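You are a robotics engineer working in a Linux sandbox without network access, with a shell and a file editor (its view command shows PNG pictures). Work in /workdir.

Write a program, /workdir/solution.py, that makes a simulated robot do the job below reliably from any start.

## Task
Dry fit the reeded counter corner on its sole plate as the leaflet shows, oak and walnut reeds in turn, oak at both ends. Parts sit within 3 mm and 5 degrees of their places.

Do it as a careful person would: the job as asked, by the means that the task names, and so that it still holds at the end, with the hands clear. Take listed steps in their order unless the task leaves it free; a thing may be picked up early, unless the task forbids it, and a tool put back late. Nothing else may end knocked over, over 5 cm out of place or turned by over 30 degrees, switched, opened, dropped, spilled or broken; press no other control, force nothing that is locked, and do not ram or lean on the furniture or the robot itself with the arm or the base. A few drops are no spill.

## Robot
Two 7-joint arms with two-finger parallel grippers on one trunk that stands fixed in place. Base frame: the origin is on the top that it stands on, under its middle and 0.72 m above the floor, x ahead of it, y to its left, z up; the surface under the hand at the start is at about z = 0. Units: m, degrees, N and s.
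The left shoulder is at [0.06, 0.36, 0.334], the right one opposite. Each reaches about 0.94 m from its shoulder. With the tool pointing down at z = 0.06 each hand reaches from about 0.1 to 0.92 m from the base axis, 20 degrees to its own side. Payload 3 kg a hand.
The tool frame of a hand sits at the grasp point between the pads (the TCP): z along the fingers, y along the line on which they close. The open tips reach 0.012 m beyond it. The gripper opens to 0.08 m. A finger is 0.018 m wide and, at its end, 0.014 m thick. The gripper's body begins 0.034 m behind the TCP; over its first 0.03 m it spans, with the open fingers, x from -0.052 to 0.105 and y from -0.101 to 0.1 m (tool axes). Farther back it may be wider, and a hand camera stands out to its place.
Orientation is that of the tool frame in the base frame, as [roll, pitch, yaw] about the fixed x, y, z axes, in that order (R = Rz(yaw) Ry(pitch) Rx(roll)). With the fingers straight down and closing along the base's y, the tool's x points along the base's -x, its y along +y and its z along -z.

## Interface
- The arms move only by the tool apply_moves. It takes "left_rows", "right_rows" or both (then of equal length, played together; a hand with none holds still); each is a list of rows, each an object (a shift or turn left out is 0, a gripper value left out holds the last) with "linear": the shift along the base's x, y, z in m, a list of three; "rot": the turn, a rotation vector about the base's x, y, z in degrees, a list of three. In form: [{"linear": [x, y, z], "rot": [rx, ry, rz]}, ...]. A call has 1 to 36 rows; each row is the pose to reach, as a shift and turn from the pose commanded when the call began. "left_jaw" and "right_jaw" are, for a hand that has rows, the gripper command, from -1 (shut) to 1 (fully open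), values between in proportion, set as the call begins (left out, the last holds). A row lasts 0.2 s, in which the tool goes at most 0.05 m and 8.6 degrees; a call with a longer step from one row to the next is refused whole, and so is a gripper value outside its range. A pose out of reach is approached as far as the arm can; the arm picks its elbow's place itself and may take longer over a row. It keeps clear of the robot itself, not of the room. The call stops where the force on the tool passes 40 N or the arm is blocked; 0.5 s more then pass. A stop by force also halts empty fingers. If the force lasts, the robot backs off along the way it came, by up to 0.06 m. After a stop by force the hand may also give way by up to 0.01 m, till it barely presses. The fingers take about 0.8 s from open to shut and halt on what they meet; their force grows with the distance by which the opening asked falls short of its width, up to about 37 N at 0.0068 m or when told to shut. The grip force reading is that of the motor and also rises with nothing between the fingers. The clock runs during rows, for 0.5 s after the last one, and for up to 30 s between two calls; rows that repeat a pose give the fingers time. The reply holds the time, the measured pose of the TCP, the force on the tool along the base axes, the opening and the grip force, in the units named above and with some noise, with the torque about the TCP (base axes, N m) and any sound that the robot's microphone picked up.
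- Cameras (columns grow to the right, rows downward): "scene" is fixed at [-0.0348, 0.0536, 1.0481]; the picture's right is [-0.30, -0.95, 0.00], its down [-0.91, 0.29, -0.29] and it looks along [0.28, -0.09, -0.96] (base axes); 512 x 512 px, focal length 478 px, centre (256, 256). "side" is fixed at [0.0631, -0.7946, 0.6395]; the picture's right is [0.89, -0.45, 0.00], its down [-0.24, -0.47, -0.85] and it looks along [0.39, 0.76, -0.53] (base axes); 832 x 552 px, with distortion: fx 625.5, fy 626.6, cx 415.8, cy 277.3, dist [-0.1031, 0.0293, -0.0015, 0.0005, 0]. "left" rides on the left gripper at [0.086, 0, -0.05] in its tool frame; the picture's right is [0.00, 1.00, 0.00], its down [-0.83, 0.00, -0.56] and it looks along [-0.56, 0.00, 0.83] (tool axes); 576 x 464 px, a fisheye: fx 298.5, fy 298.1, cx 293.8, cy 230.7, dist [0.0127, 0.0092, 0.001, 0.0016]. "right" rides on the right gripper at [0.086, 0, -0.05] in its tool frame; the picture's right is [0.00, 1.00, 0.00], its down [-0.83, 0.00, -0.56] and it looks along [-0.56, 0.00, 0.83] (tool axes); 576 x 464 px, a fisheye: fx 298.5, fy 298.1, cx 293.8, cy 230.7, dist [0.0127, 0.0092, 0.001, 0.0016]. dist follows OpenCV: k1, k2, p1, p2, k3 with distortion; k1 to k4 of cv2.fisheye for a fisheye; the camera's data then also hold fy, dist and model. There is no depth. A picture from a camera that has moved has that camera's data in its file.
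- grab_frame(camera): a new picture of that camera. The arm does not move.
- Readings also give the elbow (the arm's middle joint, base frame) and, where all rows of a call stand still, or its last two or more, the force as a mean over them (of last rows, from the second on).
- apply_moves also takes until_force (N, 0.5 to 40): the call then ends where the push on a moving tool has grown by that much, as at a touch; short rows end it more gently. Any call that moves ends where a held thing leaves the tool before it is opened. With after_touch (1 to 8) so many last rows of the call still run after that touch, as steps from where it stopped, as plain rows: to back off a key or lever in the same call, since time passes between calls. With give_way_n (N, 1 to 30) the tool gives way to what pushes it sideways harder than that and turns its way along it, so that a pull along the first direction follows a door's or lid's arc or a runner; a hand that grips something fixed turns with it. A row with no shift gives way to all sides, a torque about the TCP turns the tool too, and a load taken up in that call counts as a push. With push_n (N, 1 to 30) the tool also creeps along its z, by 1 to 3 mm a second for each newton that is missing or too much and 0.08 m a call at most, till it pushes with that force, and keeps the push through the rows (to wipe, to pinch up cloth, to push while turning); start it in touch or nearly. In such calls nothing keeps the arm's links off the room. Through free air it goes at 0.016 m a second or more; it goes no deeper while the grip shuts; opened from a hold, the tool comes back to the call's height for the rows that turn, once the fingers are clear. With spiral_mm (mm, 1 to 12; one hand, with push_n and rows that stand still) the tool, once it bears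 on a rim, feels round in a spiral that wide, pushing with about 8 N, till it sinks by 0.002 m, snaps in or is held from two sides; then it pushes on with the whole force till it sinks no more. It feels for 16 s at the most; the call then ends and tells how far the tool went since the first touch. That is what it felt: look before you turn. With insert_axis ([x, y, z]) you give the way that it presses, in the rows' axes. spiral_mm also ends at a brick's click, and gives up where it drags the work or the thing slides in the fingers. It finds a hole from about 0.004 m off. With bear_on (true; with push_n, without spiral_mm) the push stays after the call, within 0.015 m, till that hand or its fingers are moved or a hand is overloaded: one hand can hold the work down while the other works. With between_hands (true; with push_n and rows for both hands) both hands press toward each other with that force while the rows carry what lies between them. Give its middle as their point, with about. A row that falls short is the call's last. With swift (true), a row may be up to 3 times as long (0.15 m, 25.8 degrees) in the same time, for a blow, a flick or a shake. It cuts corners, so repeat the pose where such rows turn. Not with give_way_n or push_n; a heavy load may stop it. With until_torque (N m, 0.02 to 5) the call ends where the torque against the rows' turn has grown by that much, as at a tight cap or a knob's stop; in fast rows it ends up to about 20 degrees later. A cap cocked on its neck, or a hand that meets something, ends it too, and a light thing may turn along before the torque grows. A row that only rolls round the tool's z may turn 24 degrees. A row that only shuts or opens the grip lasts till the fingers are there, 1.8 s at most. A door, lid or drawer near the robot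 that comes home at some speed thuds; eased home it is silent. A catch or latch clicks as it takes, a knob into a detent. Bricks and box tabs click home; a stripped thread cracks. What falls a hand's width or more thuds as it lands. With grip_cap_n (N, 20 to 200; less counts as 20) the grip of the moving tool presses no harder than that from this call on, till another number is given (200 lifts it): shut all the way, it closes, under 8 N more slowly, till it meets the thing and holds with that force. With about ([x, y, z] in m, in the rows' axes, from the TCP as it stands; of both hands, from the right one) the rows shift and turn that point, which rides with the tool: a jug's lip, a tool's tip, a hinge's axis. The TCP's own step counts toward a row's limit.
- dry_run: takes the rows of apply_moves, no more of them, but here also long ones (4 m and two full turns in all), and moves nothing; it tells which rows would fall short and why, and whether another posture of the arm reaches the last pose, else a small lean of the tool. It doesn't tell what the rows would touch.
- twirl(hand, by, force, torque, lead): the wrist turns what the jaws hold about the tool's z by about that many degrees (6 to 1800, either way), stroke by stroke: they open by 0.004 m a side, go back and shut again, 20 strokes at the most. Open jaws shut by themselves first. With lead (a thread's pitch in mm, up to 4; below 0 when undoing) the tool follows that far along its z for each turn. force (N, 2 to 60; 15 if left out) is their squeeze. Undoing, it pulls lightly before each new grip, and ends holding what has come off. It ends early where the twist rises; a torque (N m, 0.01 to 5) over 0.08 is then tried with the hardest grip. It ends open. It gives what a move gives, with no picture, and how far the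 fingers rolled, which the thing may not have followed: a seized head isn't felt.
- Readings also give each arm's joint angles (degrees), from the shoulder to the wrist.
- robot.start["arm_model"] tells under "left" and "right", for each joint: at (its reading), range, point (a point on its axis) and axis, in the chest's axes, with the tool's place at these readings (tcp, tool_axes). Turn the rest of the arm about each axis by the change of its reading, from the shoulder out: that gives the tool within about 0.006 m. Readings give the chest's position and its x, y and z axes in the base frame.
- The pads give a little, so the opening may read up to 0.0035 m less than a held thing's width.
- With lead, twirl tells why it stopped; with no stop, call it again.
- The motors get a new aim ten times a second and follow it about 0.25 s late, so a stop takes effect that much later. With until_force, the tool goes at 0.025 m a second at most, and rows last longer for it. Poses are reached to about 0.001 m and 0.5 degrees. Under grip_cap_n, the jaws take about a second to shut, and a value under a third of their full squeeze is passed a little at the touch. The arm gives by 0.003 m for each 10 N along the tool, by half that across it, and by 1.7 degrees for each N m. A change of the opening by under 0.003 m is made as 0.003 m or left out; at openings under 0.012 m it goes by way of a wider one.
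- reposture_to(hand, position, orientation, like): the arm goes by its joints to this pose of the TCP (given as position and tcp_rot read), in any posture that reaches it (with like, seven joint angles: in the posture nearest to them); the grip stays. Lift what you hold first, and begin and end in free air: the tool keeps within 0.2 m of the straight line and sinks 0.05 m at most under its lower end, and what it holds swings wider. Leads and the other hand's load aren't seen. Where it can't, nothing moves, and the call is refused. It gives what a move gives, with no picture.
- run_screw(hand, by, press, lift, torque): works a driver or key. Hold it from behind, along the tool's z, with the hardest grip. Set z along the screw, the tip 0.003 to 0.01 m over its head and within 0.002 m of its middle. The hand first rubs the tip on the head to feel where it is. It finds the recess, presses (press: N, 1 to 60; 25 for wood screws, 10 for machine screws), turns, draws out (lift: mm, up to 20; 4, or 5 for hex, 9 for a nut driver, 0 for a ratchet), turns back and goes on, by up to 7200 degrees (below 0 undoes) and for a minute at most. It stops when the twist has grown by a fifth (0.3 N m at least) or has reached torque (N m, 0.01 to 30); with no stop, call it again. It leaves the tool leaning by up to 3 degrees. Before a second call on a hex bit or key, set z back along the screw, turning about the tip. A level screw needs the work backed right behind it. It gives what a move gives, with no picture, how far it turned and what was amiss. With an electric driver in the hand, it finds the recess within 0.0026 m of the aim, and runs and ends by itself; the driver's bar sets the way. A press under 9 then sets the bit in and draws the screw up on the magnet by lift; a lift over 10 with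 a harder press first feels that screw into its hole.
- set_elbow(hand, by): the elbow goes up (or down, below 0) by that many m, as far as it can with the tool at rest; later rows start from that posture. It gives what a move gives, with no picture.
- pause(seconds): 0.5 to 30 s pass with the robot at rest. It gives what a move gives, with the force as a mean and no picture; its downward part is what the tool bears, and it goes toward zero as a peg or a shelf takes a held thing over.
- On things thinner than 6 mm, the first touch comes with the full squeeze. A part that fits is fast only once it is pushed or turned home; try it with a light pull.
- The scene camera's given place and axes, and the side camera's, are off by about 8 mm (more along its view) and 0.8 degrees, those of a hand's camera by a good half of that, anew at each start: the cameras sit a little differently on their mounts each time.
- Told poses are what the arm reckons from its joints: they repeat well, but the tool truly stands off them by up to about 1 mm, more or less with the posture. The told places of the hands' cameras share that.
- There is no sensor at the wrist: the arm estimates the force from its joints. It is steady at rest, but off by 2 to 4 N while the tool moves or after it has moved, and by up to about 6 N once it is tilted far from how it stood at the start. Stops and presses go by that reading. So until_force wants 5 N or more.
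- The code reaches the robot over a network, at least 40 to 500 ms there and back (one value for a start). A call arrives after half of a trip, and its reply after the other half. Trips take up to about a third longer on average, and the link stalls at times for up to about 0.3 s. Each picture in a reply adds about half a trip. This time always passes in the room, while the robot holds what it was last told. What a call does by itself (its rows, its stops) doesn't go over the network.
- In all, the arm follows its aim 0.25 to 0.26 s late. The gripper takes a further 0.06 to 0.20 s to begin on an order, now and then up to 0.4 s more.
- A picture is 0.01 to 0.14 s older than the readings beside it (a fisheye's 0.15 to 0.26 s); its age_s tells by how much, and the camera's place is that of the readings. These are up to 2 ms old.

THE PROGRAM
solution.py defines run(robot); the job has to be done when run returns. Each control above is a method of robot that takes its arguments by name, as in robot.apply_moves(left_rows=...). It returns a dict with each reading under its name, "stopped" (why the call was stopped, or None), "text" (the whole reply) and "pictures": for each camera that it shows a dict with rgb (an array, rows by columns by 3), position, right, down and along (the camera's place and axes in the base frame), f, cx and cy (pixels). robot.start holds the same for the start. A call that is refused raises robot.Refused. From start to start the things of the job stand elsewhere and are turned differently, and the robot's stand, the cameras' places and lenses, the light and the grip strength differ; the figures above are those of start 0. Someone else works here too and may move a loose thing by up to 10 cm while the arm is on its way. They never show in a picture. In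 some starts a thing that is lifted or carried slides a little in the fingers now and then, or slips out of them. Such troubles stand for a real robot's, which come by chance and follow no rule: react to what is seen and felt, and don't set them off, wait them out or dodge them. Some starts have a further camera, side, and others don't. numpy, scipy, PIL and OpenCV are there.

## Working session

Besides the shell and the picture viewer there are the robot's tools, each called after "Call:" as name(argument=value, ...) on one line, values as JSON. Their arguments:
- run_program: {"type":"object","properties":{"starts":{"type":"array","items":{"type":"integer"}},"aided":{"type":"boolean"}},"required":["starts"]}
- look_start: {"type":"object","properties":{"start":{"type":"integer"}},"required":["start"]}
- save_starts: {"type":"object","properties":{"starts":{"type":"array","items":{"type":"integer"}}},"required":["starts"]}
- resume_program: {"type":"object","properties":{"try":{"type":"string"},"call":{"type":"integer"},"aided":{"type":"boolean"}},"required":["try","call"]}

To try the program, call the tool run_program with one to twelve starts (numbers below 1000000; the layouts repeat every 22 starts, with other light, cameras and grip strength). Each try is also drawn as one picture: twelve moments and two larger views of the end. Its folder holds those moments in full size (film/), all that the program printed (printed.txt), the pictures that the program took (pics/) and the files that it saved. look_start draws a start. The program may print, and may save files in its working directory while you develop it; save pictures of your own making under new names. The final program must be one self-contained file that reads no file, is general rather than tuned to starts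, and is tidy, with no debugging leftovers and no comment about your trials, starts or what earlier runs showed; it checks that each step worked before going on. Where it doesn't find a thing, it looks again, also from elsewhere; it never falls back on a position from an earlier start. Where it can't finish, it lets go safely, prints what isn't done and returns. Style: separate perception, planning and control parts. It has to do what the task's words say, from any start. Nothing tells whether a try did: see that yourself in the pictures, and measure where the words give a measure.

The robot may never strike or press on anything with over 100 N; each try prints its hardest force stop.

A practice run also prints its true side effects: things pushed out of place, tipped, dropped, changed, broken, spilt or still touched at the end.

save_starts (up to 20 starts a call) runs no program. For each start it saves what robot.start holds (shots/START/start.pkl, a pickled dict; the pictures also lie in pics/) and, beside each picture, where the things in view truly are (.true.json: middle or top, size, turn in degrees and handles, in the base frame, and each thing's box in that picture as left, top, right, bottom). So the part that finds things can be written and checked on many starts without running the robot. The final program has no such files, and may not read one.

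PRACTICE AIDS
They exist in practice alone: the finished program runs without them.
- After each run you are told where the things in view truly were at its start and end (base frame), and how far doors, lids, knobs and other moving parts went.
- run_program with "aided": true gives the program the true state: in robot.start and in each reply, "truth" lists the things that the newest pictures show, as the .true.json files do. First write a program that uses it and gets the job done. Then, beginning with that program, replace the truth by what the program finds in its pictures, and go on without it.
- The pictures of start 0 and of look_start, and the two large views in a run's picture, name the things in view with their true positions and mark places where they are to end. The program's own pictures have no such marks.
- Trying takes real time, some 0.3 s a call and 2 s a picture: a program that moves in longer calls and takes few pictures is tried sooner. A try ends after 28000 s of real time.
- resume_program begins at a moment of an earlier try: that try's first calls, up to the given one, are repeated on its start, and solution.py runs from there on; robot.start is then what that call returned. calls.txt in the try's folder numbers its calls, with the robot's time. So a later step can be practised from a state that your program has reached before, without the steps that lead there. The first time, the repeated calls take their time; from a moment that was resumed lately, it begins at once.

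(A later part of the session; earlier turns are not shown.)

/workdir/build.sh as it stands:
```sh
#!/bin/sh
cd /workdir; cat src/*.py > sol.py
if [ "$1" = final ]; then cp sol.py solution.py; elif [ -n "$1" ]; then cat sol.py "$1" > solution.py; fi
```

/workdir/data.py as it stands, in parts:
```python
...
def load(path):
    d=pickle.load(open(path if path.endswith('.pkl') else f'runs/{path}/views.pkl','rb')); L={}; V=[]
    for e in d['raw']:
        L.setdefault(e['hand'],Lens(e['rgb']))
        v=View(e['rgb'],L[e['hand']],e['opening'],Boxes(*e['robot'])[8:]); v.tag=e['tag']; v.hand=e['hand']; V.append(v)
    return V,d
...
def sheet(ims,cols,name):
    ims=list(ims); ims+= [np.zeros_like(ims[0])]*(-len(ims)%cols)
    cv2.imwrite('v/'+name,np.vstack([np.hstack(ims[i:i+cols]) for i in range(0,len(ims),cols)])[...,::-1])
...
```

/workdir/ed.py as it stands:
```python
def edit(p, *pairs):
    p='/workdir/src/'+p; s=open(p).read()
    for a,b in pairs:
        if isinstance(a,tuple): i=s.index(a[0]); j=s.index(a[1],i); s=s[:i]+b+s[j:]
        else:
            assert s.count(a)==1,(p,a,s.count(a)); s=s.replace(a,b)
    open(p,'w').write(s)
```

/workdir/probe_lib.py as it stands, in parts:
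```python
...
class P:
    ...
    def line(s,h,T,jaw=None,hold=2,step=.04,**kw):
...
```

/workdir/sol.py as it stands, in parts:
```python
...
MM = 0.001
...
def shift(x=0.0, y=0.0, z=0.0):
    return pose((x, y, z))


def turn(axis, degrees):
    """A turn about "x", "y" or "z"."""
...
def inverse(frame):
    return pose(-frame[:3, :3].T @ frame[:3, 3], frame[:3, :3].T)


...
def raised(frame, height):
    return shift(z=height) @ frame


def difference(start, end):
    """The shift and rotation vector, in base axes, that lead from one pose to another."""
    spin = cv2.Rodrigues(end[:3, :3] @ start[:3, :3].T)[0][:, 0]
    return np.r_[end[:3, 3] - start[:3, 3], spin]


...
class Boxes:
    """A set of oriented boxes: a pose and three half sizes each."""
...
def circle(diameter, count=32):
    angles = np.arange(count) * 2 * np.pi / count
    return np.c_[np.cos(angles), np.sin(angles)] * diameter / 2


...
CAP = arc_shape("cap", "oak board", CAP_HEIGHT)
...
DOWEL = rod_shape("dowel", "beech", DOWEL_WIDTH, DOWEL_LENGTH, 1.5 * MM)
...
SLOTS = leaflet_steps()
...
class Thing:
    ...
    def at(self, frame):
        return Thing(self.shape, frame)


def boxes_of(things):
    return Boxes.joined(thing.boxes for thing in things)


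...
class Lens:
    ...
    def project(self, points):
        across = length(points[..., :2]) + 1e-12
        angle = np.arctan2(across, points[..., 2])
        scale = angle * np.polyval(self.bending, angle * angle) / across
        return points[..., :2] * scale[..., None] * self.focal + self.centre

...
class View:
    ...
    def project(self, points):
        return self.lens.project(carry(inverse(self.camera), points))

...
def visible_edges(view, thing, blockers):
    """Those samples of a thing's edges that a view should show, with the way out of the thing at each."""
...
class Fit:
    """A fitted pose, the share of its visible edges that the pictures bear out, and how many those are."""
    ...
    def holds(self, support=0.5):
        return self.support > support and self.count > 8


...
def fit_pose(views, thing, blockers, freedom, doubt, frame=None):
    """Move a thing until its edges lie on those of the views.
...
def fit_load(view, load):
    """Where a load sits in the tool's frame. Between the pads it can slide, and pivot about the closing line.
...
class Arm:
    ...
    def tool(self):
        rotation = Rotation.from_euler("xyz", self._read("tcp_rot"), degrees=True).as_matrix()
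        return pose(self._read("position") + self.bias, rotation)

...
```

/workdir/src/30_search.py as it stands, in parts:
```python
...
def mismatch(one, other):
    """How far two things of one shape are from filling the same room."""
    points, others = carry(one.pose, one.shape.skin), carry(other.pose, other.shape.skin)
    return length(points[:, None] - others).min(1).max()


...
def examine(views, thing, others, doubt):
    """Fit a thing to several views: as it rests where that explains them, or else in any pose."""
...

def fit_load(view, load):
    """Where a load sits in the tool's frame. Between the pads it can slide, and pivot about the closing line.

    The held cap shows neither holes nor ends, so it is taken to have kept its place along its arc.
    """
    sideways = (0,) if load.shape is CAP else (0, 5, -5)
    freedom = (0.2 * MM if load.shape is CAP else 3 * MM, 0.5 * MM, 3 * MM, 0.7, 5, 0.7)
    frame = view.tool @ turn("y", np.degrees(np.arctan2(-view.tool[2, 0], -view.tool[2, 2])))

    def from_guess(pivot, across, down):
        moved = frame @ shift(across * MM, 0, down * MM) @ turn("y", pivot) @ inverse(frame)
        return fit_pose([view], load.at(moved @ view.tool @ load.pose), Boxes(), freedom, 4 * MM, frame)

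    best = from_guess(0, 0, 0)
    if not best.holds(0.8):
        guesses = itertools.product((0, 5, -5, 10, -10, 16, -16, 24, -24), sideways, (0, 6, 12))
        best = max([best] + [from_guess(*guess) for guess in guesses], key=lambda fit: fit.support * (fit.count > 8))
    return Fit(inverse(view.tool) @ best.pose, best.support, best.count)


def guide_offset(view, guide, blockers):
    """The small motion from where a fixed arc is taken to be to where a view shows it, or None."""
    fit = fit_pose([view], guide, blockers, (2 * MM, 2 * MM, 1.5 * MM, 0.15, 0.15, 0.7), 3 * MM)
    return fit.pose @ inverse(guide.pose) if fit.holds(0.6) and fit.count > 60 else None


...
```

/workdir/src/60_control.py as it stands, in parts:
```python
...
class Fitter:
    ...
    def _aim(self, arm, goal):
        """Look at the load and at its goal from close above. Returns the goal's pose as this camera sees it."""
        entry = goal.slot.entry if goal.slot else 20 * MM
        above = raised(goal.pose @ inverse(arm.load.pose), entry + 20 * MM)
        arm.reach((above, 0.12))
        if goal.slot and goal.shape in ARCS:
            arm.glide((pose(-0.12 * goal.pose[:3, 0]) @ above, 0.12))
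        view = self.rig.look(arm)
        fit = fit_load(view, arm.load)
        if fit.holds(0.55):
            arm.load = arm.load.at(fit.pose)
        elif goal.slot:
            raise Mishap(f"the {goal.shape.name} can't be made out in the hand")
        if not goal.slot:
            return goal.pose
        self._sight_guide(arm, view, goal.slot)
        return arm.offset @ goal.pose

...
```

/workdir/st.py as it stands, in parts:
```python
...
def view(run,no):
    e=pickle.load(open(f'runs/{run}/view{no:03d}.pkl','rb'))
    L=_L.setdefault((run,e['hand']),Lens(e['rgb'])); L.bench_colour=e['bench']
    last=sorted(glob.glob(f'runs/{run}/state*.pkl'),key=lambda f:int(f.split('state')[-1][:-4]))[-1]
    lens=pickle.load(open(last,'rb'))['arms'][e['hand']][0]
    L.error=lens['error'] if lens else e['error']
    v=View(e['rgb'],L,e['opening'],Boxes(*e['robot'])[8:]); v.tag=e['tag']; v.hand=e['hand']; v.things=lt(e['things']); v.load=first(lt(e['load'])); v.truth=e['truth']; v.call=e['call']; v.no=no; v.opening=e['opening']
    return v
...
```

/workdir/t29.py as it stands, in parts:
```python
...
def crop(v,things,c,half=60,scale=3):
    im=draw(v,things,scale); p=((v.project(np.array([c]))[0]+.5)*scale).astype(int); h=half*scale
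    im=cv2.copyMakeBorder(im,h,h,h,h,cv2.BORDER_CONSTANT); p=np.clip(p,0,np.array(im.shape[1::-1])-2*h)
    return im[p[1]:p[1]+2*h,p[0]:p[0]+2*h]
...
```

```bash
cd /workdir && grep '^\[' runs/024_start33/log.txt | sed -n '/slot14/,$p' | cut -c1-200 | head -90; cat t29.py | head -30; ls runs/024_start33 | head; ls runs/024_start33/film
```

```text
[430 2118s] PLAN 10s left dowel [ 197.08 -308.55   14.  ] -> slot14 cost 2.5/0.0/0.5 lean 15 open 24
[433 2127s]    _spot dowel v75 [-0.09  1.03 -0.    0.    0.    0.  ] sup 1.00 n 36
[436 2134s]    _spot dowel v76 [ 0.51 -0.01 -0.    0.    0.    0.  ] sup 0.97 n 114
[438 2138s]    move left F [-0.1  1.4  1.5] w 23.9 z 21.6 stop: None 
[444 2156s]   load v77 [-0.14 -0.17 -1.13  0.06 -0.44 -0.02] sup 0.97 n 33
[444 2157s]   guide [0.35 0.96 0.35 0.05 0.22 0.02]
[447 2164s]    move left F [ 0.  -0.4  2.4] w 11.2 z 126.9 stop: None 
[448 2167s]    move left F [1.  0.2 1.8] w 11.2 z 126.9 stop: None 
[452 2175s]   seat v78 True
[452 2176s] PLAN 1s left dowel [ 579.85 -190.32   14.  ] -> slot15 cost 0.0/0.0/0.3 lean 0 open 32
[455 2185s]    _spot dowel v79 [-0.69  0.28 -0.    0.    0.    0.  ] sup 1.00 n 31
[458 2190s]    _spot dowel v80 [ 0.25 -0.36  0.    0.    0.    0.  ] sup 0.98 n 103
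[460 2195s]    move left F [0.1 1.2 1.6] w 32.2 z 22.3 stop: None 
[466 2219s]   load v81 [ 0.86 -0.08 -0.82 -0.02 28.63  0.  ] sup 0.91 n 35
[466 2219s]   guide [ 0.05  1.08  0.25 -0.01  0.19  0.19]
[471 2240s]   load v82 [-5.78 -0.14  1.75  0.07 -5.25 -0.04] sup 0.85 n 31
[471 2240s]   guide [0.27 0.97 0.14 0.01 0.2  0.21]
[474 2249s]    move left F [0.6 1.6 8.8] w 10.9 z 129.6 stop: None 
[475 2251s]    move left F [ 1.1  2.8 13. ] w 10.9 z 129.1 stop: None 
[479 2260s]   seat v83 False
[480 2262s] MISHAP the dowel does not seem to sit right [0.28 0.05 0.11]
[493 2330s] RECOUNT 34s lacking {'dowel': 1}
[533 2558s] RECOUNT 117s lacking {}
[533 2676s] PLAN 118s right dowel [ 476.26 -403.76   14.  ] -> slot15 cost 0.0/0.0/0.3 lean 0 open 32
[536 2699s]    _spot dowel v100 [ 0.36  0.02 -0.    0.    0.    0.  ] sup 1.00 n 28
[539 2704s]    _spot dowel v101 [-0.25 -0.06 -0.    0.    0.    0.  ] sup 0.98 n 92
[541 2707s]    move right F [-0.3 -0.7  1.2] w 31.9 z 21.7 stop: None 
[547 2730s]   load v102 [ 6.02  0.25 -3.63 -0.15 11.81  0.01] sup 0.64 n 40
[547 2730s]   guide [ 0.4  -0.13 -0.1  -0.09  0.19 -0.04]
[552 2747s]   load v103 [ -4.44  -0.25   0.91   0.12 -14.42  -0.01] sup 0.86 n 25
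[552 2747s]   guide [ 0.19 -0.29 -0.26 -0.14  0.07 -0.04]
[555 2766s] MISHAP the right hand did not get where it was sent None
[558 2772s] MISHAP the right hand did not get where it was sent None
[563 2784s]   load v104 [ 0.15  0.02 -0.18  0.06  0.11  0.  ] sup 1.00 n 25
[564 2789s]    move right F [ 0.1 -0.9  0.3] w 10.9 z 21.8 stop: stopped in row 13 (right hand): the force on the tool changed by as much as was asked; the commanded pose now lies on the row's line, a
[568 2796s]    _check dowel v105 [ 0.75  0.58 -0.    0.    0.    0.  ] sup 1.00 n 29
[568 2958s] PLAN 162s right dowel [440.75  51.26  14.  ] -> slot15 cost 0.0/0.0/0.3 lean 0 open 32
[571 2981s]    _spot dowel v106 [ 0.07  0.13 -0.    0.    0.    0.  ] sup 1.00 n 28
[574 2987s]    _spot dowel v107 [ 0.08 -0.33  0.    0.    0.    0.  ] sup 1.00 n 92
[576 2991s]    move right F [ 0.  -0.3 -0.3] w 31.9 z 22.0 stop: None 
[582 3015s]   load v108 [ 0.03  0.06 -0.18  0.03 -0.34 -0.  ] sup 0.70 n 25
[582 3015s]   guide [ 1.55 -0.    0.04 -0.12  0.31 -0.04]
[585 3032s]    move right F [-5.6 -2.5  3.1] w 11.2 z 137.8 stop: stopped in row 4 (right hand): the force on the tool changed by as much as was asked; the commanded pose now lies on the row's line, a
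[587 3043s]    move right F [-5.4  0.3  2.3] w 11.2 z 138.1 stop: stopped in row 4 (right hand): the force on the tool changed by as much as was asked; the commanded pose now lies on the row's line, a
[589 3050s]    move right F [-3.8 -0.9  1.8] w 11.2 z 138.0 stop: stopped in row 4 (right hand): the force on the tool changed by as much as was asked; the commanded pose now lies on the row's line, a
[591 3057s]    move right F [-3.  -2.3  1.7] w 11.2 z 137.6 stop: stopped in row 5 (right hand): the force on the tool changed by as much as was asked; the commanded pose now lies on the row's line, a
[593 3066s]    move right F [-4.4 -1.2  2.2] w 11.2 z 138.2 stop: stopped in row 4 (right hand): the force on the tool changed by as much as was asked; the commanded pose now lies on the row's line, a
[595 3072s]    move right F [-4.3  0.7  3.8] w 11.2 z 137.3 stop: stopped in row 5 (right hand): the force on the tool changed by as much as was asked; the commanded pose now lies on the row's line, a
[597 3080s]    move right F [-3.9 -0.9  3. ] w 11.2 z 138.0 stop: stopped in row 5 (right hand): the force on the tool changed by as much as was asked; the commanded pose now lies on the row's line, a
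[599 3088s]    move right F [-3.4 -1.9  3.9] w 11.2 z 137.3 stop: stopped in row 5 (right hand): the force on the tool changed by as much as was asked; the commanded pose now lies on the row's line, a
[601 3094s]    move right F [-5.2 -3.5  5.3] w 11.2 z 138.1 stop: stopped in row 4 (right hand): the force on the tool changed by as much as was asked; the commanded pose now lies on the row's line, a
[603 3103s]    move right F [-6.1  0.8  4.3] w 11.2 z 138.2 stop: stopped in row 5 (right hand): the force on the tool changed by as much as was asked; the commanded pose now lies on the row's line, a
[605 3111s]    move right F [-5.5 -3.7  4.1] w 11.2 z 138.0 stop: stopped in row 4 (right hand): the force on the tool changed by as much as was asked; the commanded pose now lies on the row's line, a
[607 3121s]    move right F [-3.7 -0.4  3.6] w 11.2 z 137.3 stop: stopped in row 5 (right hand): the force on the tool changed by as much as was asked; the commanded pose now lies on the row's line, a
[609 3129s]    move right F [-4.2 -0.2  4. ] w 11.2 z 137.9 stop: stopped in row 4 (right hand): the force on the tool changed by as much as was asked; the commanded pose now lies on the row's line, a
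[611 3138s]    move right F [-5.6 -3.1  4.3] w 11.2 z 136.7 stop: stopped in row 4 (right hand): the force on the tool changed by as much as was asked; the commanded pose now lies on the row's line, a
[613 3147s]    move right F [-4.9 -3.6  5.3] w 11.2 z 137.9 stop: stopped in row 4 (right hand): the force on the tool changed by as much as was asked; the commanded pose now lies on the row's line, a
[617 3159s]   load v109 [ 11.51  -0.25   6.57  -2.03 -14.48  -0.44] sup 0.88 n 62
[617 3159s]   guide [ 0.41 -0.58 -0.01 -0.1   0.2   0.01]
[622 3181s]   load v110 [-0.61 -0.11  0.29 -0.94  0.33 -0.26] sup 0.99 n 62
[622 3181s]   guide [ 0.29 -0.43  0.08  0.01 -0.04 -0.08]
[625 3190s]    move right F [-1.2 -1.2  9.7] w 11.2 z 133.9 stop: None 
[627 3198s]    move right F [-0.1 -2.5  1.2] w 11.2 z 134.1 stop: stopped in row 7 (right hand): the force on the tool changed by as much as was asked; the commanded pose now lies on the row's line, a
[629 3204s]    move right F [0.4 0.4 1.6] w 11.2 z 135.5 stop: stopped in row 7 (right hand): the force on the tool changed by as much as was asked; the commanded pose now lies on the row's line, as f
[631 3210s]    move right F [ 1.6 -2.2  8.3] w 11.2 z 134.0 stop: None 
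[633 3217s]    move right F [-1.3 -3.2  7.7] w 11.2 z 134.0 stop: None 
[635 3225s]    move right F [0.7 0.2 1.2] w 11.2 z 134.0 stop: stopped in row 7 (right hand): the force on the tool changed by as much as was asked; the commanded pose now lies on the row's line, as f
[637 3230s]    move right F [-1.  -1.6  8.4] w 11.2 z 134.0 stop: None 
[639 3236s]    move right F [-1.2 -3.1  8.4] w 11.2 z 133.9 stop: None 
[641 3245s]    move right F [ 0.3 -3.2  7.7] w 11.2 z 133.9 stop: None 
[643 3253s]    move right F [-1.6 -0.8  6.9] w 11.2 z 133.8 stop: None 
[645 3261s]    move right F [-0.2 -4.   9.6] w 11.2 z 134.0 stop: None 
[647 3271s]    move right F [ 0.2 -2.5  8.4] w 11.2 z 134.0 stop: None 
[649 3279s]    move right F [-1.9 -2.7  7.8] w 11.2 z 133.8 stop: None 
[651 3288s]    move right F [-3.7 -4.3  9.6] w 11.2 z 133.8 stop: None 
[653 3295s]    move right F [-0.3 -3.7  9.3] w 11.2 z 134.0 stop: None 
[657 3307s]   load v111 [-3.61 -0.71  0.01  0.7  14.28  0.17] sup 0.67 n 43
[657 3307s]   guide [ 0.53 -0.   -0.18 -0.   -0.06  0.02]
[662 3326s]   load v112 [ 0.92  0.23  0.41  0.81 -6.2   0.09] sup 0.75 n 42
[662 3327s]   guide [ 0.65  0.01 -0.18 -0.02  0.01  0.04]
[665 3340s]    move right F [ 0.3 -3.5  6.9] w 11.2 z 133.9 stop: None 
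[667 3352s]    move right F [-0.7 -2.4  9.2] w 11.2 z 133.7 stop: None 
[669 3362s]    move right F [ 0.8 -5.9  6.9] w 11.2 z 134.0 stop: None 
[671 3371s]    move right F [-1.  -2.8  7.2] w 11.2 z 133.9 stop: None 
[673 3379s]    move right F [-0.9 -2.6  8.5] w 11.2 z 133.9 stop: None 
[675 3390s]    move right F [-1.  -2.1  7.6] w 11.2 z 133.9 stop: None 
[677 3398s]    move right F [-0.7 -2.6  6.1] w 11.2 z 133.7 stop: None 
[679 3405s]    move right F [-0.2 -2.7  8.2] w 11.2 z 134.0 stop: None 
[681 3412s]    move right F [-0.5 -4.4  8.4] w 11.2 z 133.8 stop: None 
[683 3418s]    move right F [-2.  -1.7  8.6] w 11.2 z 133.9 stop: None 
from st import *
def crop(v,things,c,half=60,scale=3):
    im=draw(v,things,scale); p=((v.project(np.array([c]))[0]+.5)*scale).astype(int); h=half*scale
    im=cv2.copyMakeBorder(im,h,h,h,h,cv2.BORDER_CONSTANT); p=np.clip(p,0,np.array(im.shape[1::-1])-2*h)
    return im[p[1]:p[1]+2*h,p[0]:p[0]+2*h]
if __name__=='__main__':
    ims=[]
    for n in (81,82,83,108,109,110):
        v=view('024_start33',n); L=[v.load.at(v.tool@v.load.pose)] if v.load else []
        ims.append(crop(v,L,v.tool[:3,3]+v.tool[:3,2]*.02 if L else np.array([.28,.05,.11]),70,3))
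    sheet(ims,3,'a.png')
calls.txt
film
film.png
log.txt
pics
printed.txt
solution.py
state112.pkl
state135.pkl
state157.pkl
00_0s.png
01_34s.png
02_86s.png
03_136s.png
04_254s.png
05_362s.png
06_558s.png
07_766s.png
08_956s.png
09_1145s.png
10_1414s.png
11_1611s.png
```

```bash
cd /workdir && cat > t35.py <<'EOF'
from t29 import *
ims=[]
for n in (81,82,102,103,108,109):
    v=view('024_start33',n); L=[v.load.at(v.tool@v.load.pose)] if v.load else []
    f=fit_load(v,v.load)
    ims.append(np.hstack([crop(v,[],v.tool[:3,3]+v.tool[:3,2]*.01,40,3),crop(v,L+[v.load.at(v.tool@f.pose)],v.tool[:3,3]+v.tool[:3,2]*.01,40,3)]))
sheet(ims,3,'a.png')
EOF
python3 t35.py
```

```text
(no output)
```

View /workdir/v/a.png

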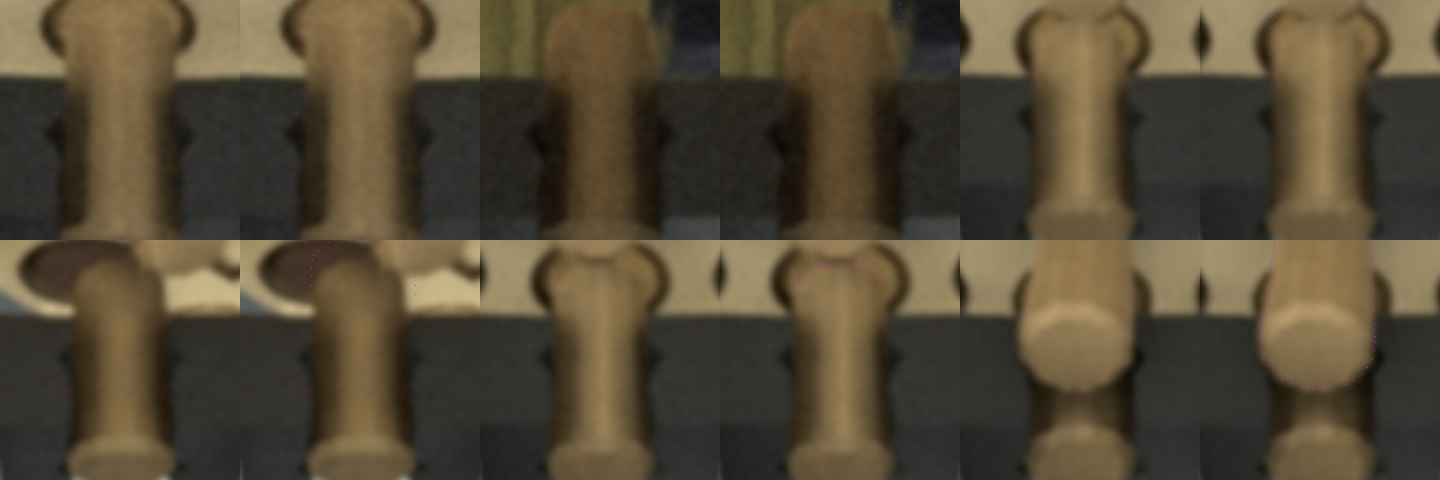

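```bash
cd /workdir && cat > t35.py <<'EOF'
from t29 import *
def over(v,things,c,half,scale):
    im=crop(v,[],c,half,scale).copy(); p0=((v.project(np.array([c]))[0]+.5)*scale).astype(int)-half*scale
    for t,col in things:
        w=visible_edges(v,t,Boxes())[1]
        for p in (v.project(w)+.5)*scale-p0: cv2.circle(im,tuple(int(x) for x in p),1,col,-1)
    return im
if __name__=='__main__':
  ims=[]
  for n in (77,81,82,102,108,109):
    v=view('024_start33',n); L=v.load.at(v.tool@v.load.pose)
    f=fit_load(v,v.load)
    ims.append(over(v,[(L,(0,255,0)),(v.load.at(v.tool@f.pose),(255,0,255))],v.tool[:3,3]+v.tool[:3,2]*.01,85,3))
  sheet(ims,3,'a.png')
EOF
python3 t35.py
```

```text
(no output)
```

View /workdir/v/a.png

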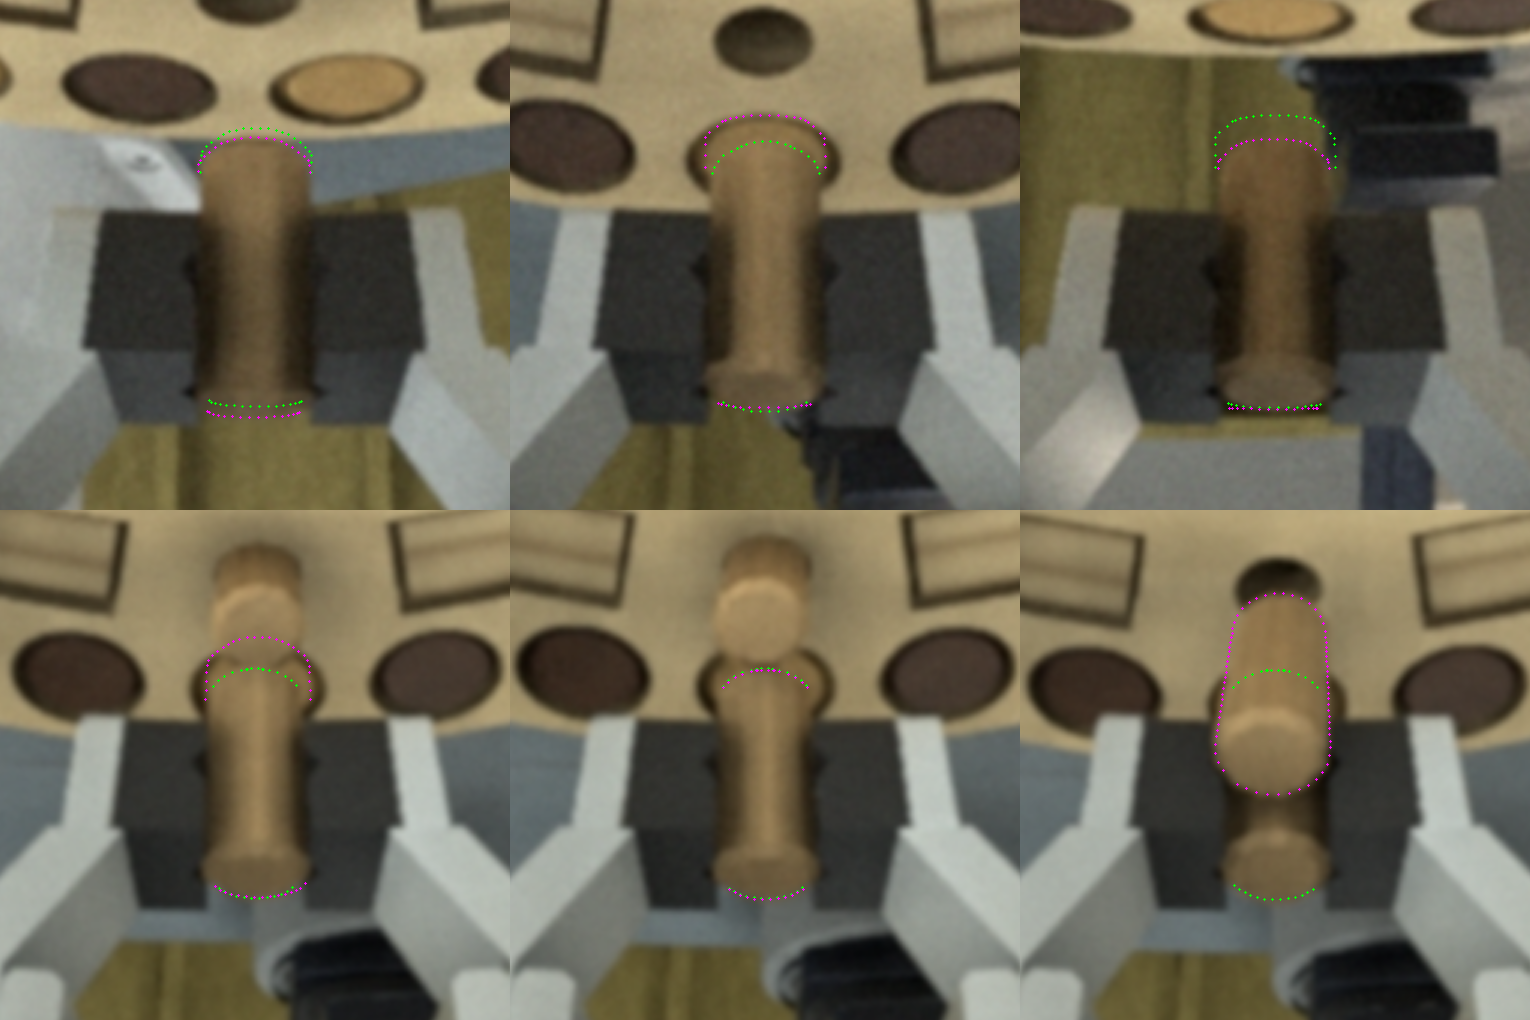

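```bash
cd /workdir && for f in runs/0{13,17,19,20,23,24}_*/log.txt; do [ -f $f ] && awk -v f=$f '/PLAN/{d=($0 ~ / dowel /); l=$0; sub(/.*lean/,"lean",l); n=0} d&&/load v/{n++; if(n==1){s=$0; sub(/.*load/,"",s); print substr(f,6,12), l, s}}' $f; done | cut -c1-130
```

```text
013_start0/l lean 0 open 32  v20 [ 0.14  0.17 -0.86 -0.04  1.51 -0.  ] sup 0.85 n 26
013_start0/l lean 0 open 32  v80 [ 0.77  0.18 -0.77  0.04  1.19  0.  ] sup 0.95 n 28
013_start0/l lean 0 open 32  v84 [ 4.31  0.26 -2.89 -0.06  6.1  -0.  ] sup 0.88 n 32
013_start0/l lean 0 open 32  v91 [ 0.36  0.09 -0.48 -0.    1.29 -0.  ] sup 1.00 n 31
013_start1/l lean 15 open 32  v100 [-0.03  0.35 -1.08 -0.11 -0.02  0.03] sup 0.91 n 33
013_start1/l lean 3 open 20  v104 [-1.71  0.31  0.7  -0.13 -3.6  -0.  ] sup 1.00 n 28
013_start1/l lean 15 open 32  v109 [ 0.24  0.36 -1.13 -0.1   0.45  0.03] sup 0.86 n 33
013_start11/ lean 0 open 32  v24 [ 0.17 -0.18 -0.69 -0.03  0.81  0.  ] sup 1.00 n 29
013_start11/ lean 15 open 32  v84 [ 0.29  0.08 -0.88 -0.02 -0.17  0.01] sup 0.98 n 34
013_start11/ lean 0 open 32  v88 [ 0.52  0.18 -0.8   0.07  0.49  0.  ] sup 0.92 n 29
013_start11/ lean 0 open 32  v93 [ 0.82 -0.07  0.24  0.02  1.52  0.  ] sup 0.94 n 32
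013_start12/ lean 0 open 32  v28 [ 0.35  0.1  -0.52 -0.03  1.71  0.  ] sup 1.00 n 28
013_start12/ lean 0 open 32  v91 [-0.27  0.13 -0.49 -0.05  0.06 -0.  ] sup 1.00 n 27
013_start12/ lean 0 open 32  v95 [ 0.45  0.21 -1.06 -0.02  1.76 -0.  ] sup 0.89 n 28
013_start19/ lean 0 open 32  v24 [ 5.1   0.41 -1.73 -0.22 -7.47 -0.02] sup 0.78 n 26
013_start19/ lean 0 open 32  v128 [ 0.05  0.34 -0.47 -0.15  1.64  0.  ] sup 1.00 n 28
013_start19/ lean 0 open 32  v132 [ 0.05  0.35  0.32 -0.13  0.79 -0.  ] sup 0.94 n 30
013_start19/ lean 0 open 32  v136 [ 0.37  0.22 -0.15 -0.06  2.02  0.  ] sup 1.00 n 30
013_start20/ lean 0 open 32  v20 [ 0.07 -0.46 -0.16  0.08  1.47  0.  ] sup 1.00 n 27
013_start20/ lean 15 open 32  v30 [-0.05 -0.51 -0.9   0.13 -0.09 -0.04] sup 1.00 n 32
013_start20/ lean 0 open 32  v126 [-0.   -0.43 -1.2   0.23  2.    0.  ] sup 0.98 n 27
013_start20/ lean 0 open 32  v130 [-0.1   0.2   0.22 -0.09  0.1   0.  ] sup 0.97 n 28
013_start20/ lean 14 open 24  v134 [-0.54  0.19  0.23 -0.   -0.46  0.  ] sup 1.00 n 35
013_start5/l lean 0 open 32  v103 [ 0.39  0.34 -0.91 -0.09  1.91  0.  ] sup 1.00 n 28
013_start5/l lean 0 open 32  v107 [ 1.09  0.13  0.37 -0.04  0.56  0.  ] sup 1.00 n 31
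013_start5/l lean 0 open 32  v111 [ 0.45  0.07 -0.98  0.02  1.07 -0.  ] sup 1.00 n 30
017_start13/ lean 0 open 24  v88 [-0.63  0.67 -0.72 -0.34  2.31 -0.  ] sup 1.00 n 29
017_start13/ lean 0 open 32  v92 [-0.73  0.67 -0.23 -0.29  1.31 -0.  ] sup 0.93 n 29
017_start13/ lean 0 open 32  v96 [-0.53  0.7  -0.53 -0.24  1.71 -0.  ] sup 0.97 n 30
017_start15/ lean 0 open 32  v80 [ 0.13  0.12 -0.36 -0.01  1.02 -0.  ] sup 0.95 n 28
017_start15/ lean 0 open 32  v84 [ 0.27  0.19 -0.69  0.16 -0.02  0.  ] sup 1.00 n 26
017_start15/ lean 0 open 20  v88 [-0.06  0.22 -1.38 -0.02  0.57 -0.  ] sup 1.00 n 25
017_start16/ lean 0 open 32  v20 [-0.06  0.06 -0.92  0.09  1.58 -0.  ] sup 1.00 n 29
017_start16/ lean 0 open 32  v87 [ 0.43  0.13 -0.17 -0.09  1.36 -0.  ] sup 0.89 n 31
017_start16/ lean 0 open 32  v91 [ 0.02  0.04 -1.49 -0.03  1.62  0.  ] sup 1.00 n 27
017_start16/ lean 0 open 32  v95 [-0.01  0.2  -0.12 -0.03  1.69 -0.  ] sup 0.90 n 30
017_start17/ lean 0 open 24  v30 [-0.12 -0.08 -0.39 -0.02  0.51 -0.  ] sup 1.00 n 29
017_start17/ lean 0 open 32  v104 [ 0.86  0.11 -2.09  0.23  2.16  0.  ] sup 0.96 n 27
017_start17/ lean 0 open 32  v108 [ 0.19  0.31  0.06 -0.12  0.79  0.  ] sup 1.00 n 27
017_start17/ lean 0 open 32  v112 [ 0.07 -0.22 -0.77  0.14  1.27  0.  ] sup 1.00 n 28
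017_start17/ lean 45 open 32  v116 [-0.04  0.28  0.16 -0.04 -0.25 -0.04] sup 1.00 n 19
017_start17/ lean 0 open 32  v120 [ 1.12 -0.16 -0.23  0.13  1.63 -0.  ] sup 0.92 n 29
017_start18/ lean 0 open 24  v20 [ 0.54  0.19 -0.65 -0.02  1.68  0.  ] sup 1.00 n 27
017_start18/ lean 0 open 32  v90 [ 0.17  0.21 -0.86 -0.03  0.78  0.  ] sup 1.00 n 26
017_start18/ lean 0 open 32  v94 [ 0.42  0.17 -0.93 -0.03  1.27 -0.  ] sup 1.00 n 26
017_start18/ lean 0 open 32  v98 [ 0.46  0.15 -0.62  0.06  1.03 -0.  ] sup 1.00 n 27
017_start4/l lean 0 open 32  v94 [ 1.03 -0.03 -0.5   0.09  1.67  0.  ] sup 0.96 n 32
017_start4/l lean 0 open 32  v104 [ 0.44  0.13 -0.31  0.1   1.64  0.  ] sup 0.86 n 30
017_start6/l lean 0 open 32  v85 [-0.15  0.27 -1.01 -0.04  1.13  0.  ] sup 0.91 n 27
017_start6/l lean 0 open 32  v89 [ 0.16  0.19 -0.87 -0.16  0.13  0.  ] sup 0.93 n 28
017_start7/l lean 14 open 24  v92 [-2.04  0.14  1.37 -0.08  2.43  0.02] sup 0.86 n 36
017_start7/l lean 0 open 32  v96 [0.04 0.15 0.32 0.02 0.1  0.  ] sup 1.00 n 31
017_start7/l lean 0 open 32  v100 [  5.88   0.25  -2.75  -0.11 -11.03  -0.02] sup 0.81 n 25
017_start7/l lean 0 open 32  v105 [ 0.3   0.13 -0.88  0.01  0.52 -0.  ] sup 0.94 n 29
017_start8/l lean 14 open 32  v82 [-0.83  0.2  -0.32 -0.    1.61 -0.02] sup 0.85 n 17
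017_start8/l lean 0 open 32  v86 [ 0.73  0.16  0.1  -0.13  2.21  0.  ] sup 0.90 n 32
017_start8/l lean 14 open 20  v90 [-0.12  0.24  0.32 -0.12  0.4   0.03] sup 0.98 n 34
024_start25/ lean 0 open 32  v73 [-0.18  0.26 -1.11 -0.08  0.73 -0.  ] sup 1.00 n 26
024_start25/ lean 0 open 32  v77 [ 0.2   0.27 -0.68 -0.1   1.2   0.  ] sup 0.95 n 27
024_start25/ lean 0 open 32  v81 [ 0.36  0.2  -0.65 -0.03  1.08  0.  ] sup 0.98 n 27
024_start28/ lean 0 open 32  v20 [ 0.13  0.28 -2.   -0.1   6.07 -0.  ] sup 0.87 n 28
024_start28/ lean 0 open 32  v77 [ 0.96  0.24 -0.28 -0.01  1.35 -0.  ] sup 0.90 n 29
024_start28/ lean 0 open 32  v81 [ 0.8   0.25 -0.58 -0.    1.62  0.  ] sup 0.94 n 29
024_start28/ lean 14 open 32  v85 [ 0.28 -0.05 -0.15 -0.01  0.25 -0.  ] sup 1.00 n 20
024_start31/ lean 0 open 32  v76 [-0.55 -0.35 -0.13  0.09  0.01 -0.  ] sup 1.00 n 26
024_start31/ lean 0 open 32  v80 [-0.24 -0.38 -0.38  0.04  1.26 -0.  ] sup 1.00 n 26
024_start31/ lean 0 open 32  v84 [-0.04 -0.34  0.2   0.09  1.03  0.  ] sup 1.00 n 27
024_start32/ lean 14 open 20  v20 [ 0.92  0.36  1.19 -0.14 -0.24  0.04] sup 0.98 n 38
024_start32/ lean 0 open 32  v76 [ 0.34  0.34 -0.53 -0.3   1.37  0.  ] sup 0.87 n 40
024_start32/ lean 15 open 32  v80 [ 3.45  0.2   1.03 -0.13  1.37  0.03] sup 0.88 n 41
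024_start32/ lean 29 open 32  v88 [ 1.09  0.56 -0.29 -0.13 -2.36  0.23] sup 0.93 n 43
024_start32/ lean 0 open 32  v92 [ 0.83  0.38 -1.21 -0.03  1.28 -0.  ] sup 0.95 n 29
024_start33/ lean 0 open 32  v25 [-0.15  0.06 -0.71  0.08  0.69 -0.  ] sup 1.00 n 26
024_start33/ lean 15 open 24  v77 [-0.14 -0.17 -1.13  0.06 -0.44 -0.02] sup 0.97 n 33
024_start33/ lean 0 open 32  v81 [ 0.86 -0.08 -0.82 -0.02 28.63  0.  ] sup 0.91 n 35
024_start33/ lean 0 open 32  v102 [ 6.02  0.25 -3.63 -0.15 11.81  0.01] sup 0.64 n 40
024_start33/ lean 0 open 32  v108 [ 0.03  0.06 -0.18  0.03 -0.34 -0.  ] sup 0.70 n 25
024_start34/ lean 0 open 32  v25 [-0.42  0.08 -0.59 -0.03  0.34  0.  ] sup 1.00 n 27
024_start34/ lean 0 open 32  v77 [ 0.2  -0.01  0.33  0.06  0.64  0.  ] sup 0.90 n 29
024_start34/ lean 0 open 32  v81 [-0.48  0.03  0.14  0.01 -0.67  0.  ] sup 0.89 n 28
024_start36/ lean 14 open 24  v99 [ 0.01  0.03 -0.58  0.04 -0.31 -0.01] sup 1.00 n 31
024_start36/ lean 15 open 32  v103 [ 1.43  0.13 -1.23 -0.03  1.79  0.01] sup 0.97 n 33
024_start36/ lean 0 open 32  v107 [ 0.18  0.1  -0.77  0.01  1.5  -0.  ] sup 0.87 n 28
024_start40/ lean 0 open 24  v20 [ 0.76  0.17 -0.82 -0.01  2.45  0.  ] sup 1.00 n 28
024_start41/ lean 0 open 32  v28 [-3.2  -0.    0.55 -0.07  5.89  0.01] sup 0.73 n 29
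024_start43/ lean 15 open 32  v73 [ 0.59 -0.03  0.08 -0.02  0.28  0.  ] sup 0.99 n 34
024_start43/ lean 0 open 32  v77 [ 0.31 -0.25 -0.68  0.19  0.93  0.  ] sup 0.92 n 29
```

```bash
cd /workdir && cat > t36.py <<'EOF'
from t35 import *
def fit2(view, load):
    frame = view.tool @ turn("y", np.degrees(np.arctan2(-view.tool[2, 0], -view.tool[2, 2])))
    def g(down):
        moved = frame @ shift(0, 0, down * MM) @ inverse(frame)
        return fit_pose([view], load.at(moved @ view.tool @ load.pose), Boxes(), (0.05*MM,.5*MM,3*MM,.7,.1,.7), 3 * MM, frame)
    return [g(d) for d in (0,4,8,12)]
ims=[]
for run,n in (('013_start0',84),('013_start19',24),('017_start7',100),('017_start7',92),('024_start32',80),('024_start28',20),('024_start41',28),('024_start33',81),('024_start33',102),('013_start1',104),('024_start33',108),('017_start17',104)):
    v=view(run,n); L=v.load.at(v.tool@v.load.pose)
    fs=fit2(v,v.load); f=max(fs,key=lambda f:f.support)
    print(run,n,[('%.2f'%f.support,(difference(L.pose,f.pose)[2]*1e3).round(1)) for f in fs])
    ims.append(over(v,[(L,(0,255,0)),(v.load.at(f.pose),(255,0,255))],v.tool[:3,3]+v.tool[:3,2]*.01,64,3))
sheet(ims,4,'a.png')
EOF
python3 t36.py
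```

```text
013_start0 84 [('0.56', np.float64(0.6)), ('0.44', np.float64(-3.0)), ('0.21', np.float64(-9.4)), ('0.21', np.float64(-9.5))]
013_start19 24 [('0.75', np.float64(-1.0)), ('0.75', np.float64(-1.0)), ('0.19', np.float64(-7.5)), ('0.12', np.float64(-13.1))]
017_start7 100 [('0.80', np.float64(0.6)), ('0.17', np.float64(-4.2)), ('0.19', np.float64(-11.2)), ('0.17', np.float64(-11.3))]
017_start7 92 [('0.68', np.float64(-0.4)), ('0.70', np.float64(-0.3)), ('0.16', np.float64(-9.9)), ('0.25', np.float64(-13.9))]
024_start32 80 [('0.80', np.float64(-2.5)), ('0.61', np.float64(-3.7)), ('0.26', np.float64(-8.7)), ('0.34', np.float64(-13.6))]
024_start28 20 [('0.79', np.float64(0.6)), ('0.18', np.float64(-5.5)), ('0.17', np.float64(-5.7)), ('0.11', np.float64(-12.3))]
024_start41 28 [('0.71', np.float64(0.8)), ('0.15', np.float64(-4.3)), ('0.11', np.float64(-7.6)), ('0.10', np.float64(-13.8))]
024_start33 81 [('0.46', np.float64(-0.1)), ('0.43', np.float64(-4.3)), ('0.16', np.float64(-9.0)), ('0.22', np.float64(-12.6))]
024_start33 102 [('0.52', np.float64(0.1)), ('0.21', np.float64(-5.7)), ('0.21', np.float64(-5.8)), ('0.38', np.float64(-16.0))]
013_start1 104 [('0.48', np.float64(-0.0)), ('0.22', np.float64(-4.9)), ('0.17', np.float64(-8.1)), ('0.17', np.float64(-8.1))]
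024_start33 108 [('0.70', np.float64(0.2)), ('0.22', np.float64(-5.5)), ('0.22', np.float64(-5.5)), ('0.40', np.float64(-17.4))]
017_start17 104 [('0.80', np.float64(1.2)), ('0.28', np.float64(-3.5)), ('0.28', np.float64(-8.2)), ('0.24', np.float64(-10.0))]
```

View /workdir/v/a.png

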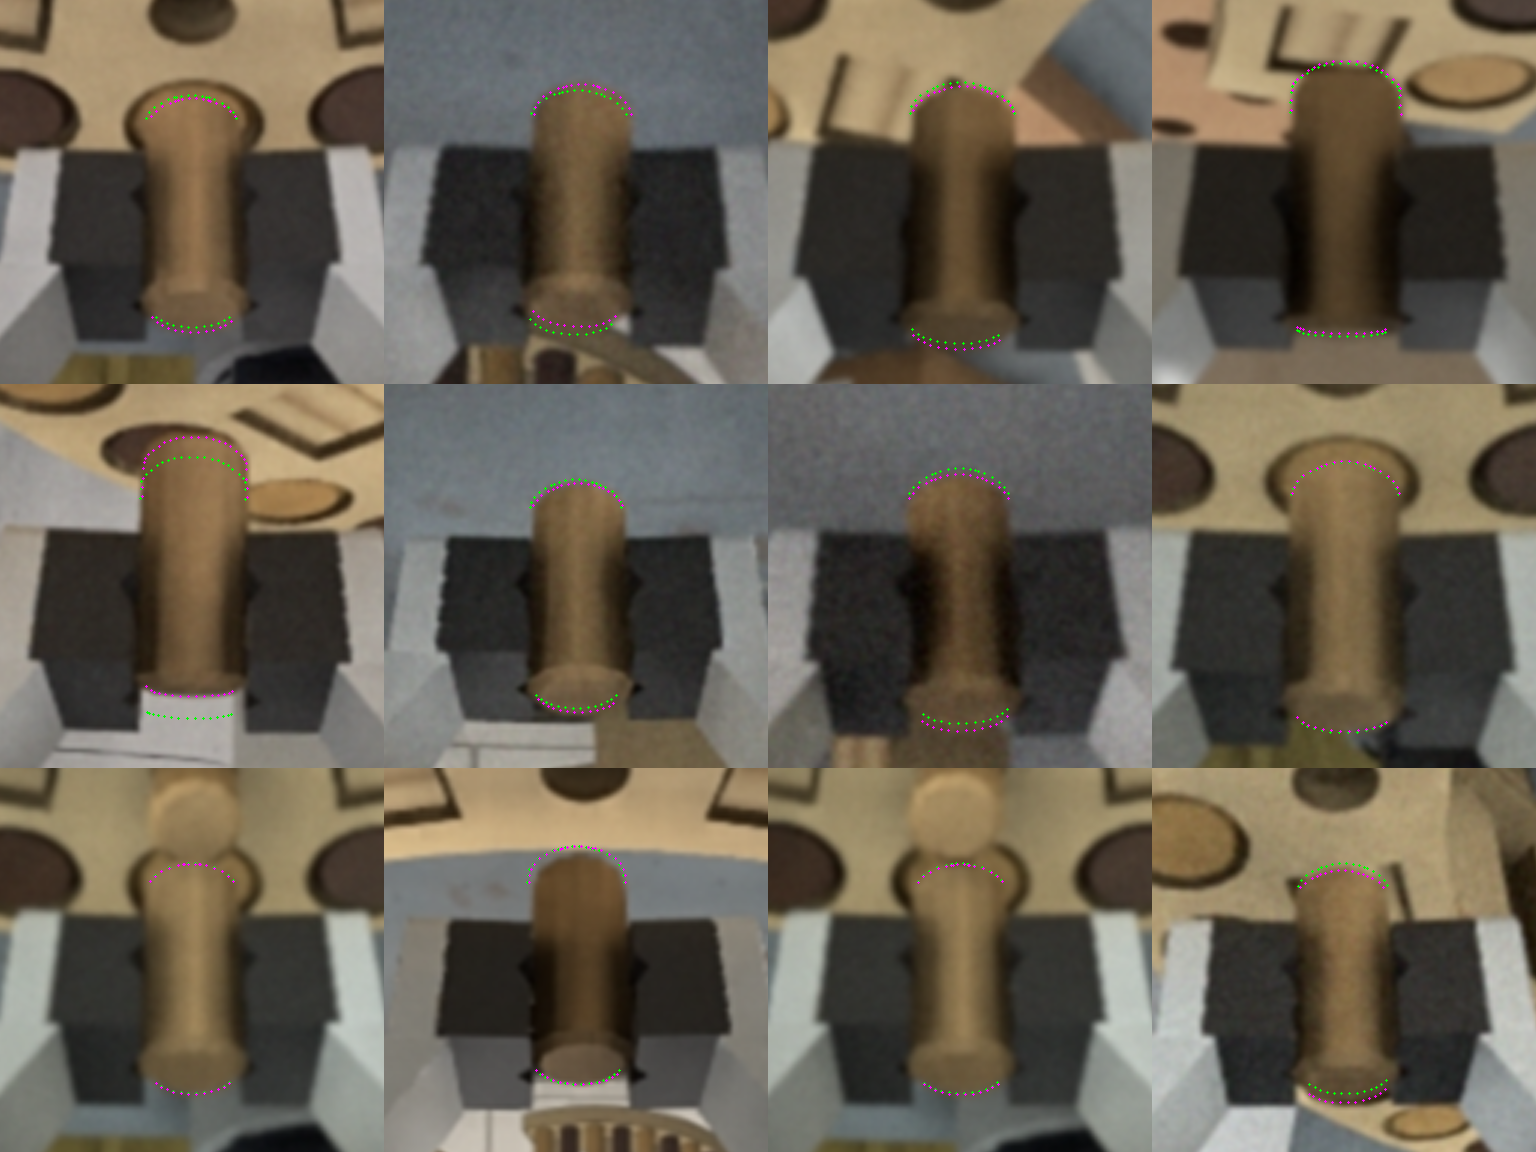

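```bash
cd /workdir && cat > e.py <<'EOF'
from ed import edit
edit('30_search.py',
(('def fit_load(view, load):','def guide_offset('),'''def fit_load(view, load):
    """Where a load sits in the tool's frame. Between the pads it can slide, and pivot about the closing line.

    The held cap shows neither holes nor ends, so it is taken to have kept its place along its arc. A dowel shows
    only its two ends and lies along the whole of the pads, so it is taken to slide down at the most.
    """
    sideways = (0,) if load.shape in (CAP, DOWEL) else (0, 5, -5)
    pivots = (0,) if load.shape is DOWEL else (0, 5, -5, 10, -10, 16, -16, 24, -24)
    freedom = (3 * MM if any(sideways) else 0.1 * MM, 0.5 * MM, 3 * MM, 0.7, 5 if any(pivots) else 0.1, 0.7)
    frame = view.tool @ turn("y", np.degrees(np.arctan2(-view.tool[2, 0], -view.tool[2, 2])))

    def from_guess(pivot, across, down):
        moved = frame @ shift(across * MM, 0, down * MM) @ turn("y", pivot) @ inverse(frame)
        return fit_pose([view], load.at(moved @ view.tool @ load.pose), Boxes(), freedom, 4 * MM, frame)

    best = from_guess(0, 0, 0)
    if not best.holds(0.8):
        guesses = itertools.product(pivots, sideways, (0, 6, 12))
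        best = max([best] + [from_guess(*guess) for guess in guesses],
                   key=lambda fit: (fit.support + 0.1 * (fit is best)) * (fit.count > 8))
    return Fit(inverse(view.tool) @ best.pose, best.support, best.count)


'''))
edit('60_control.py',('''        if fit.holds(0.55):
            arm.load = arm.load.at(fit.pose)''','''        if fit.holds(0.4 if goal.shape is DOWEL else 0.55):
            arm.load = arm.load.at(fit.pose)'''))
EOF
python3 e.py; ./build.sh; cat > t37.py <<'EOF'
from t35 import *
ims=[]
v=view('024_start33',83); part=[t for t in v.things if t.slot is SLOTS[15]][0]; others=[t for t in v.things if t is not part]
vs=[view('024_start33',n) for n in range(83,88)]
for v in vs:
    fs=[fit_pose([v], part.at(raised(part.pose,h)), boxes_of(others), (1 * MM, 1 * MM, 3 * MM, 1.5, 1.5, 1.5), 3 * MM) for h in (0,.004,.008,.012)]
    print(v.no,v.tag,[('%.2f'%f.support,int(f.count),(difference(part.pose,f.pose)[:3]*1e3).round(1).tolist()) for f in fs])
    ims.append(over(v,[(part,(0,255,0)),(part.at(max(fs,key=lambda f:f.support).pose),(255,0,255))],part.middle,40,6))
print([t for t in vs[1].truth if 'dowel' in str(t)])
f=examine(vs[1:],part,others,.003); print(f.support,f.count,mismatch(part,part.at(f.pose)))
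sheet(ims,3,'a.png')
EOF
python3 t37.py; sed -n 140,150p src/30_search.py
```

```text
83 _check [('0.70', 52, [0.2, 0.5, 5.5]), ('0.71', 52, [0.3, 0.5, 5.6]), ('0.72', 52, [0.4, 0.5, 5.6]), ('0.48', 77, [1.2, 0.4, 11.7])]
84 _view [('0.41', 14, [0.4, 0.4, -3.9]), ('0.16', 19, [0.2, -0.3, 5.0]), ('0.16', 19, [0.3, 0.1, 6.1]), ('0.35', 30, [0.1, 0.3, 11.6])]
85 _view [('0.63', 16, [0.1, -0.3, 0.6]), ('0.80', 19, [0.3, -0.3, 5.8]), ('0.81', 20, [-0.1, -0.3, 6.9]), ('0.81', 30, [-0.2, -0.4, 10.5])]
86 _view [('0.41', 14, [0.6, -0.2, -3.1]), ('0.18', 19, [0.5, 0.4, 5.1]), ('0.19', 19, [0.6, -0.0, 6.2]), ('0.38', 30, [0.1, -0.5, 11.4])]
87 _view [('0.73', 14, [0.4, -0.3, -2.4]), ('0.43', 18, [0.0, -0.3, 4.0]), ('0.43', 21, [0.0, -0.3, 8.0]), ('0.55', 30, [0.2, -0.3, 10.8])]
[{'name': 'beech dowel', 'centre': [0.294, 0.112, 0.114], 'size': [0.012, 0.012, 0.028], 'yaw': -122.0, 'tilt': 0, 'foot_top_z': [0.1, 0.128]}]
0.6698116786558734 53.62582156109454 0.0058778561792455514
    foot = flat.boxes.lowest().min()
    below = thing.middle[None] * (1, 1, 0) + 2 * MM * UP
    bearers = [other.shape for other in others if other.boxes.distances(below).min() == 0]
    floor = RACK_FLOOR if bearers else 0.0
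    if start @ end < np.cos(np.radians(3.5)) or abs(foot - floor) > 7 * MM or set(bearers) - {RACK}:
        return thing
    return flat.at(raised(flat.pose, floor - foot))


def examine(views, thing, others, doubt):
    """Fit a thing to several views: as it rests where that explains them, or else in any pose."""
```

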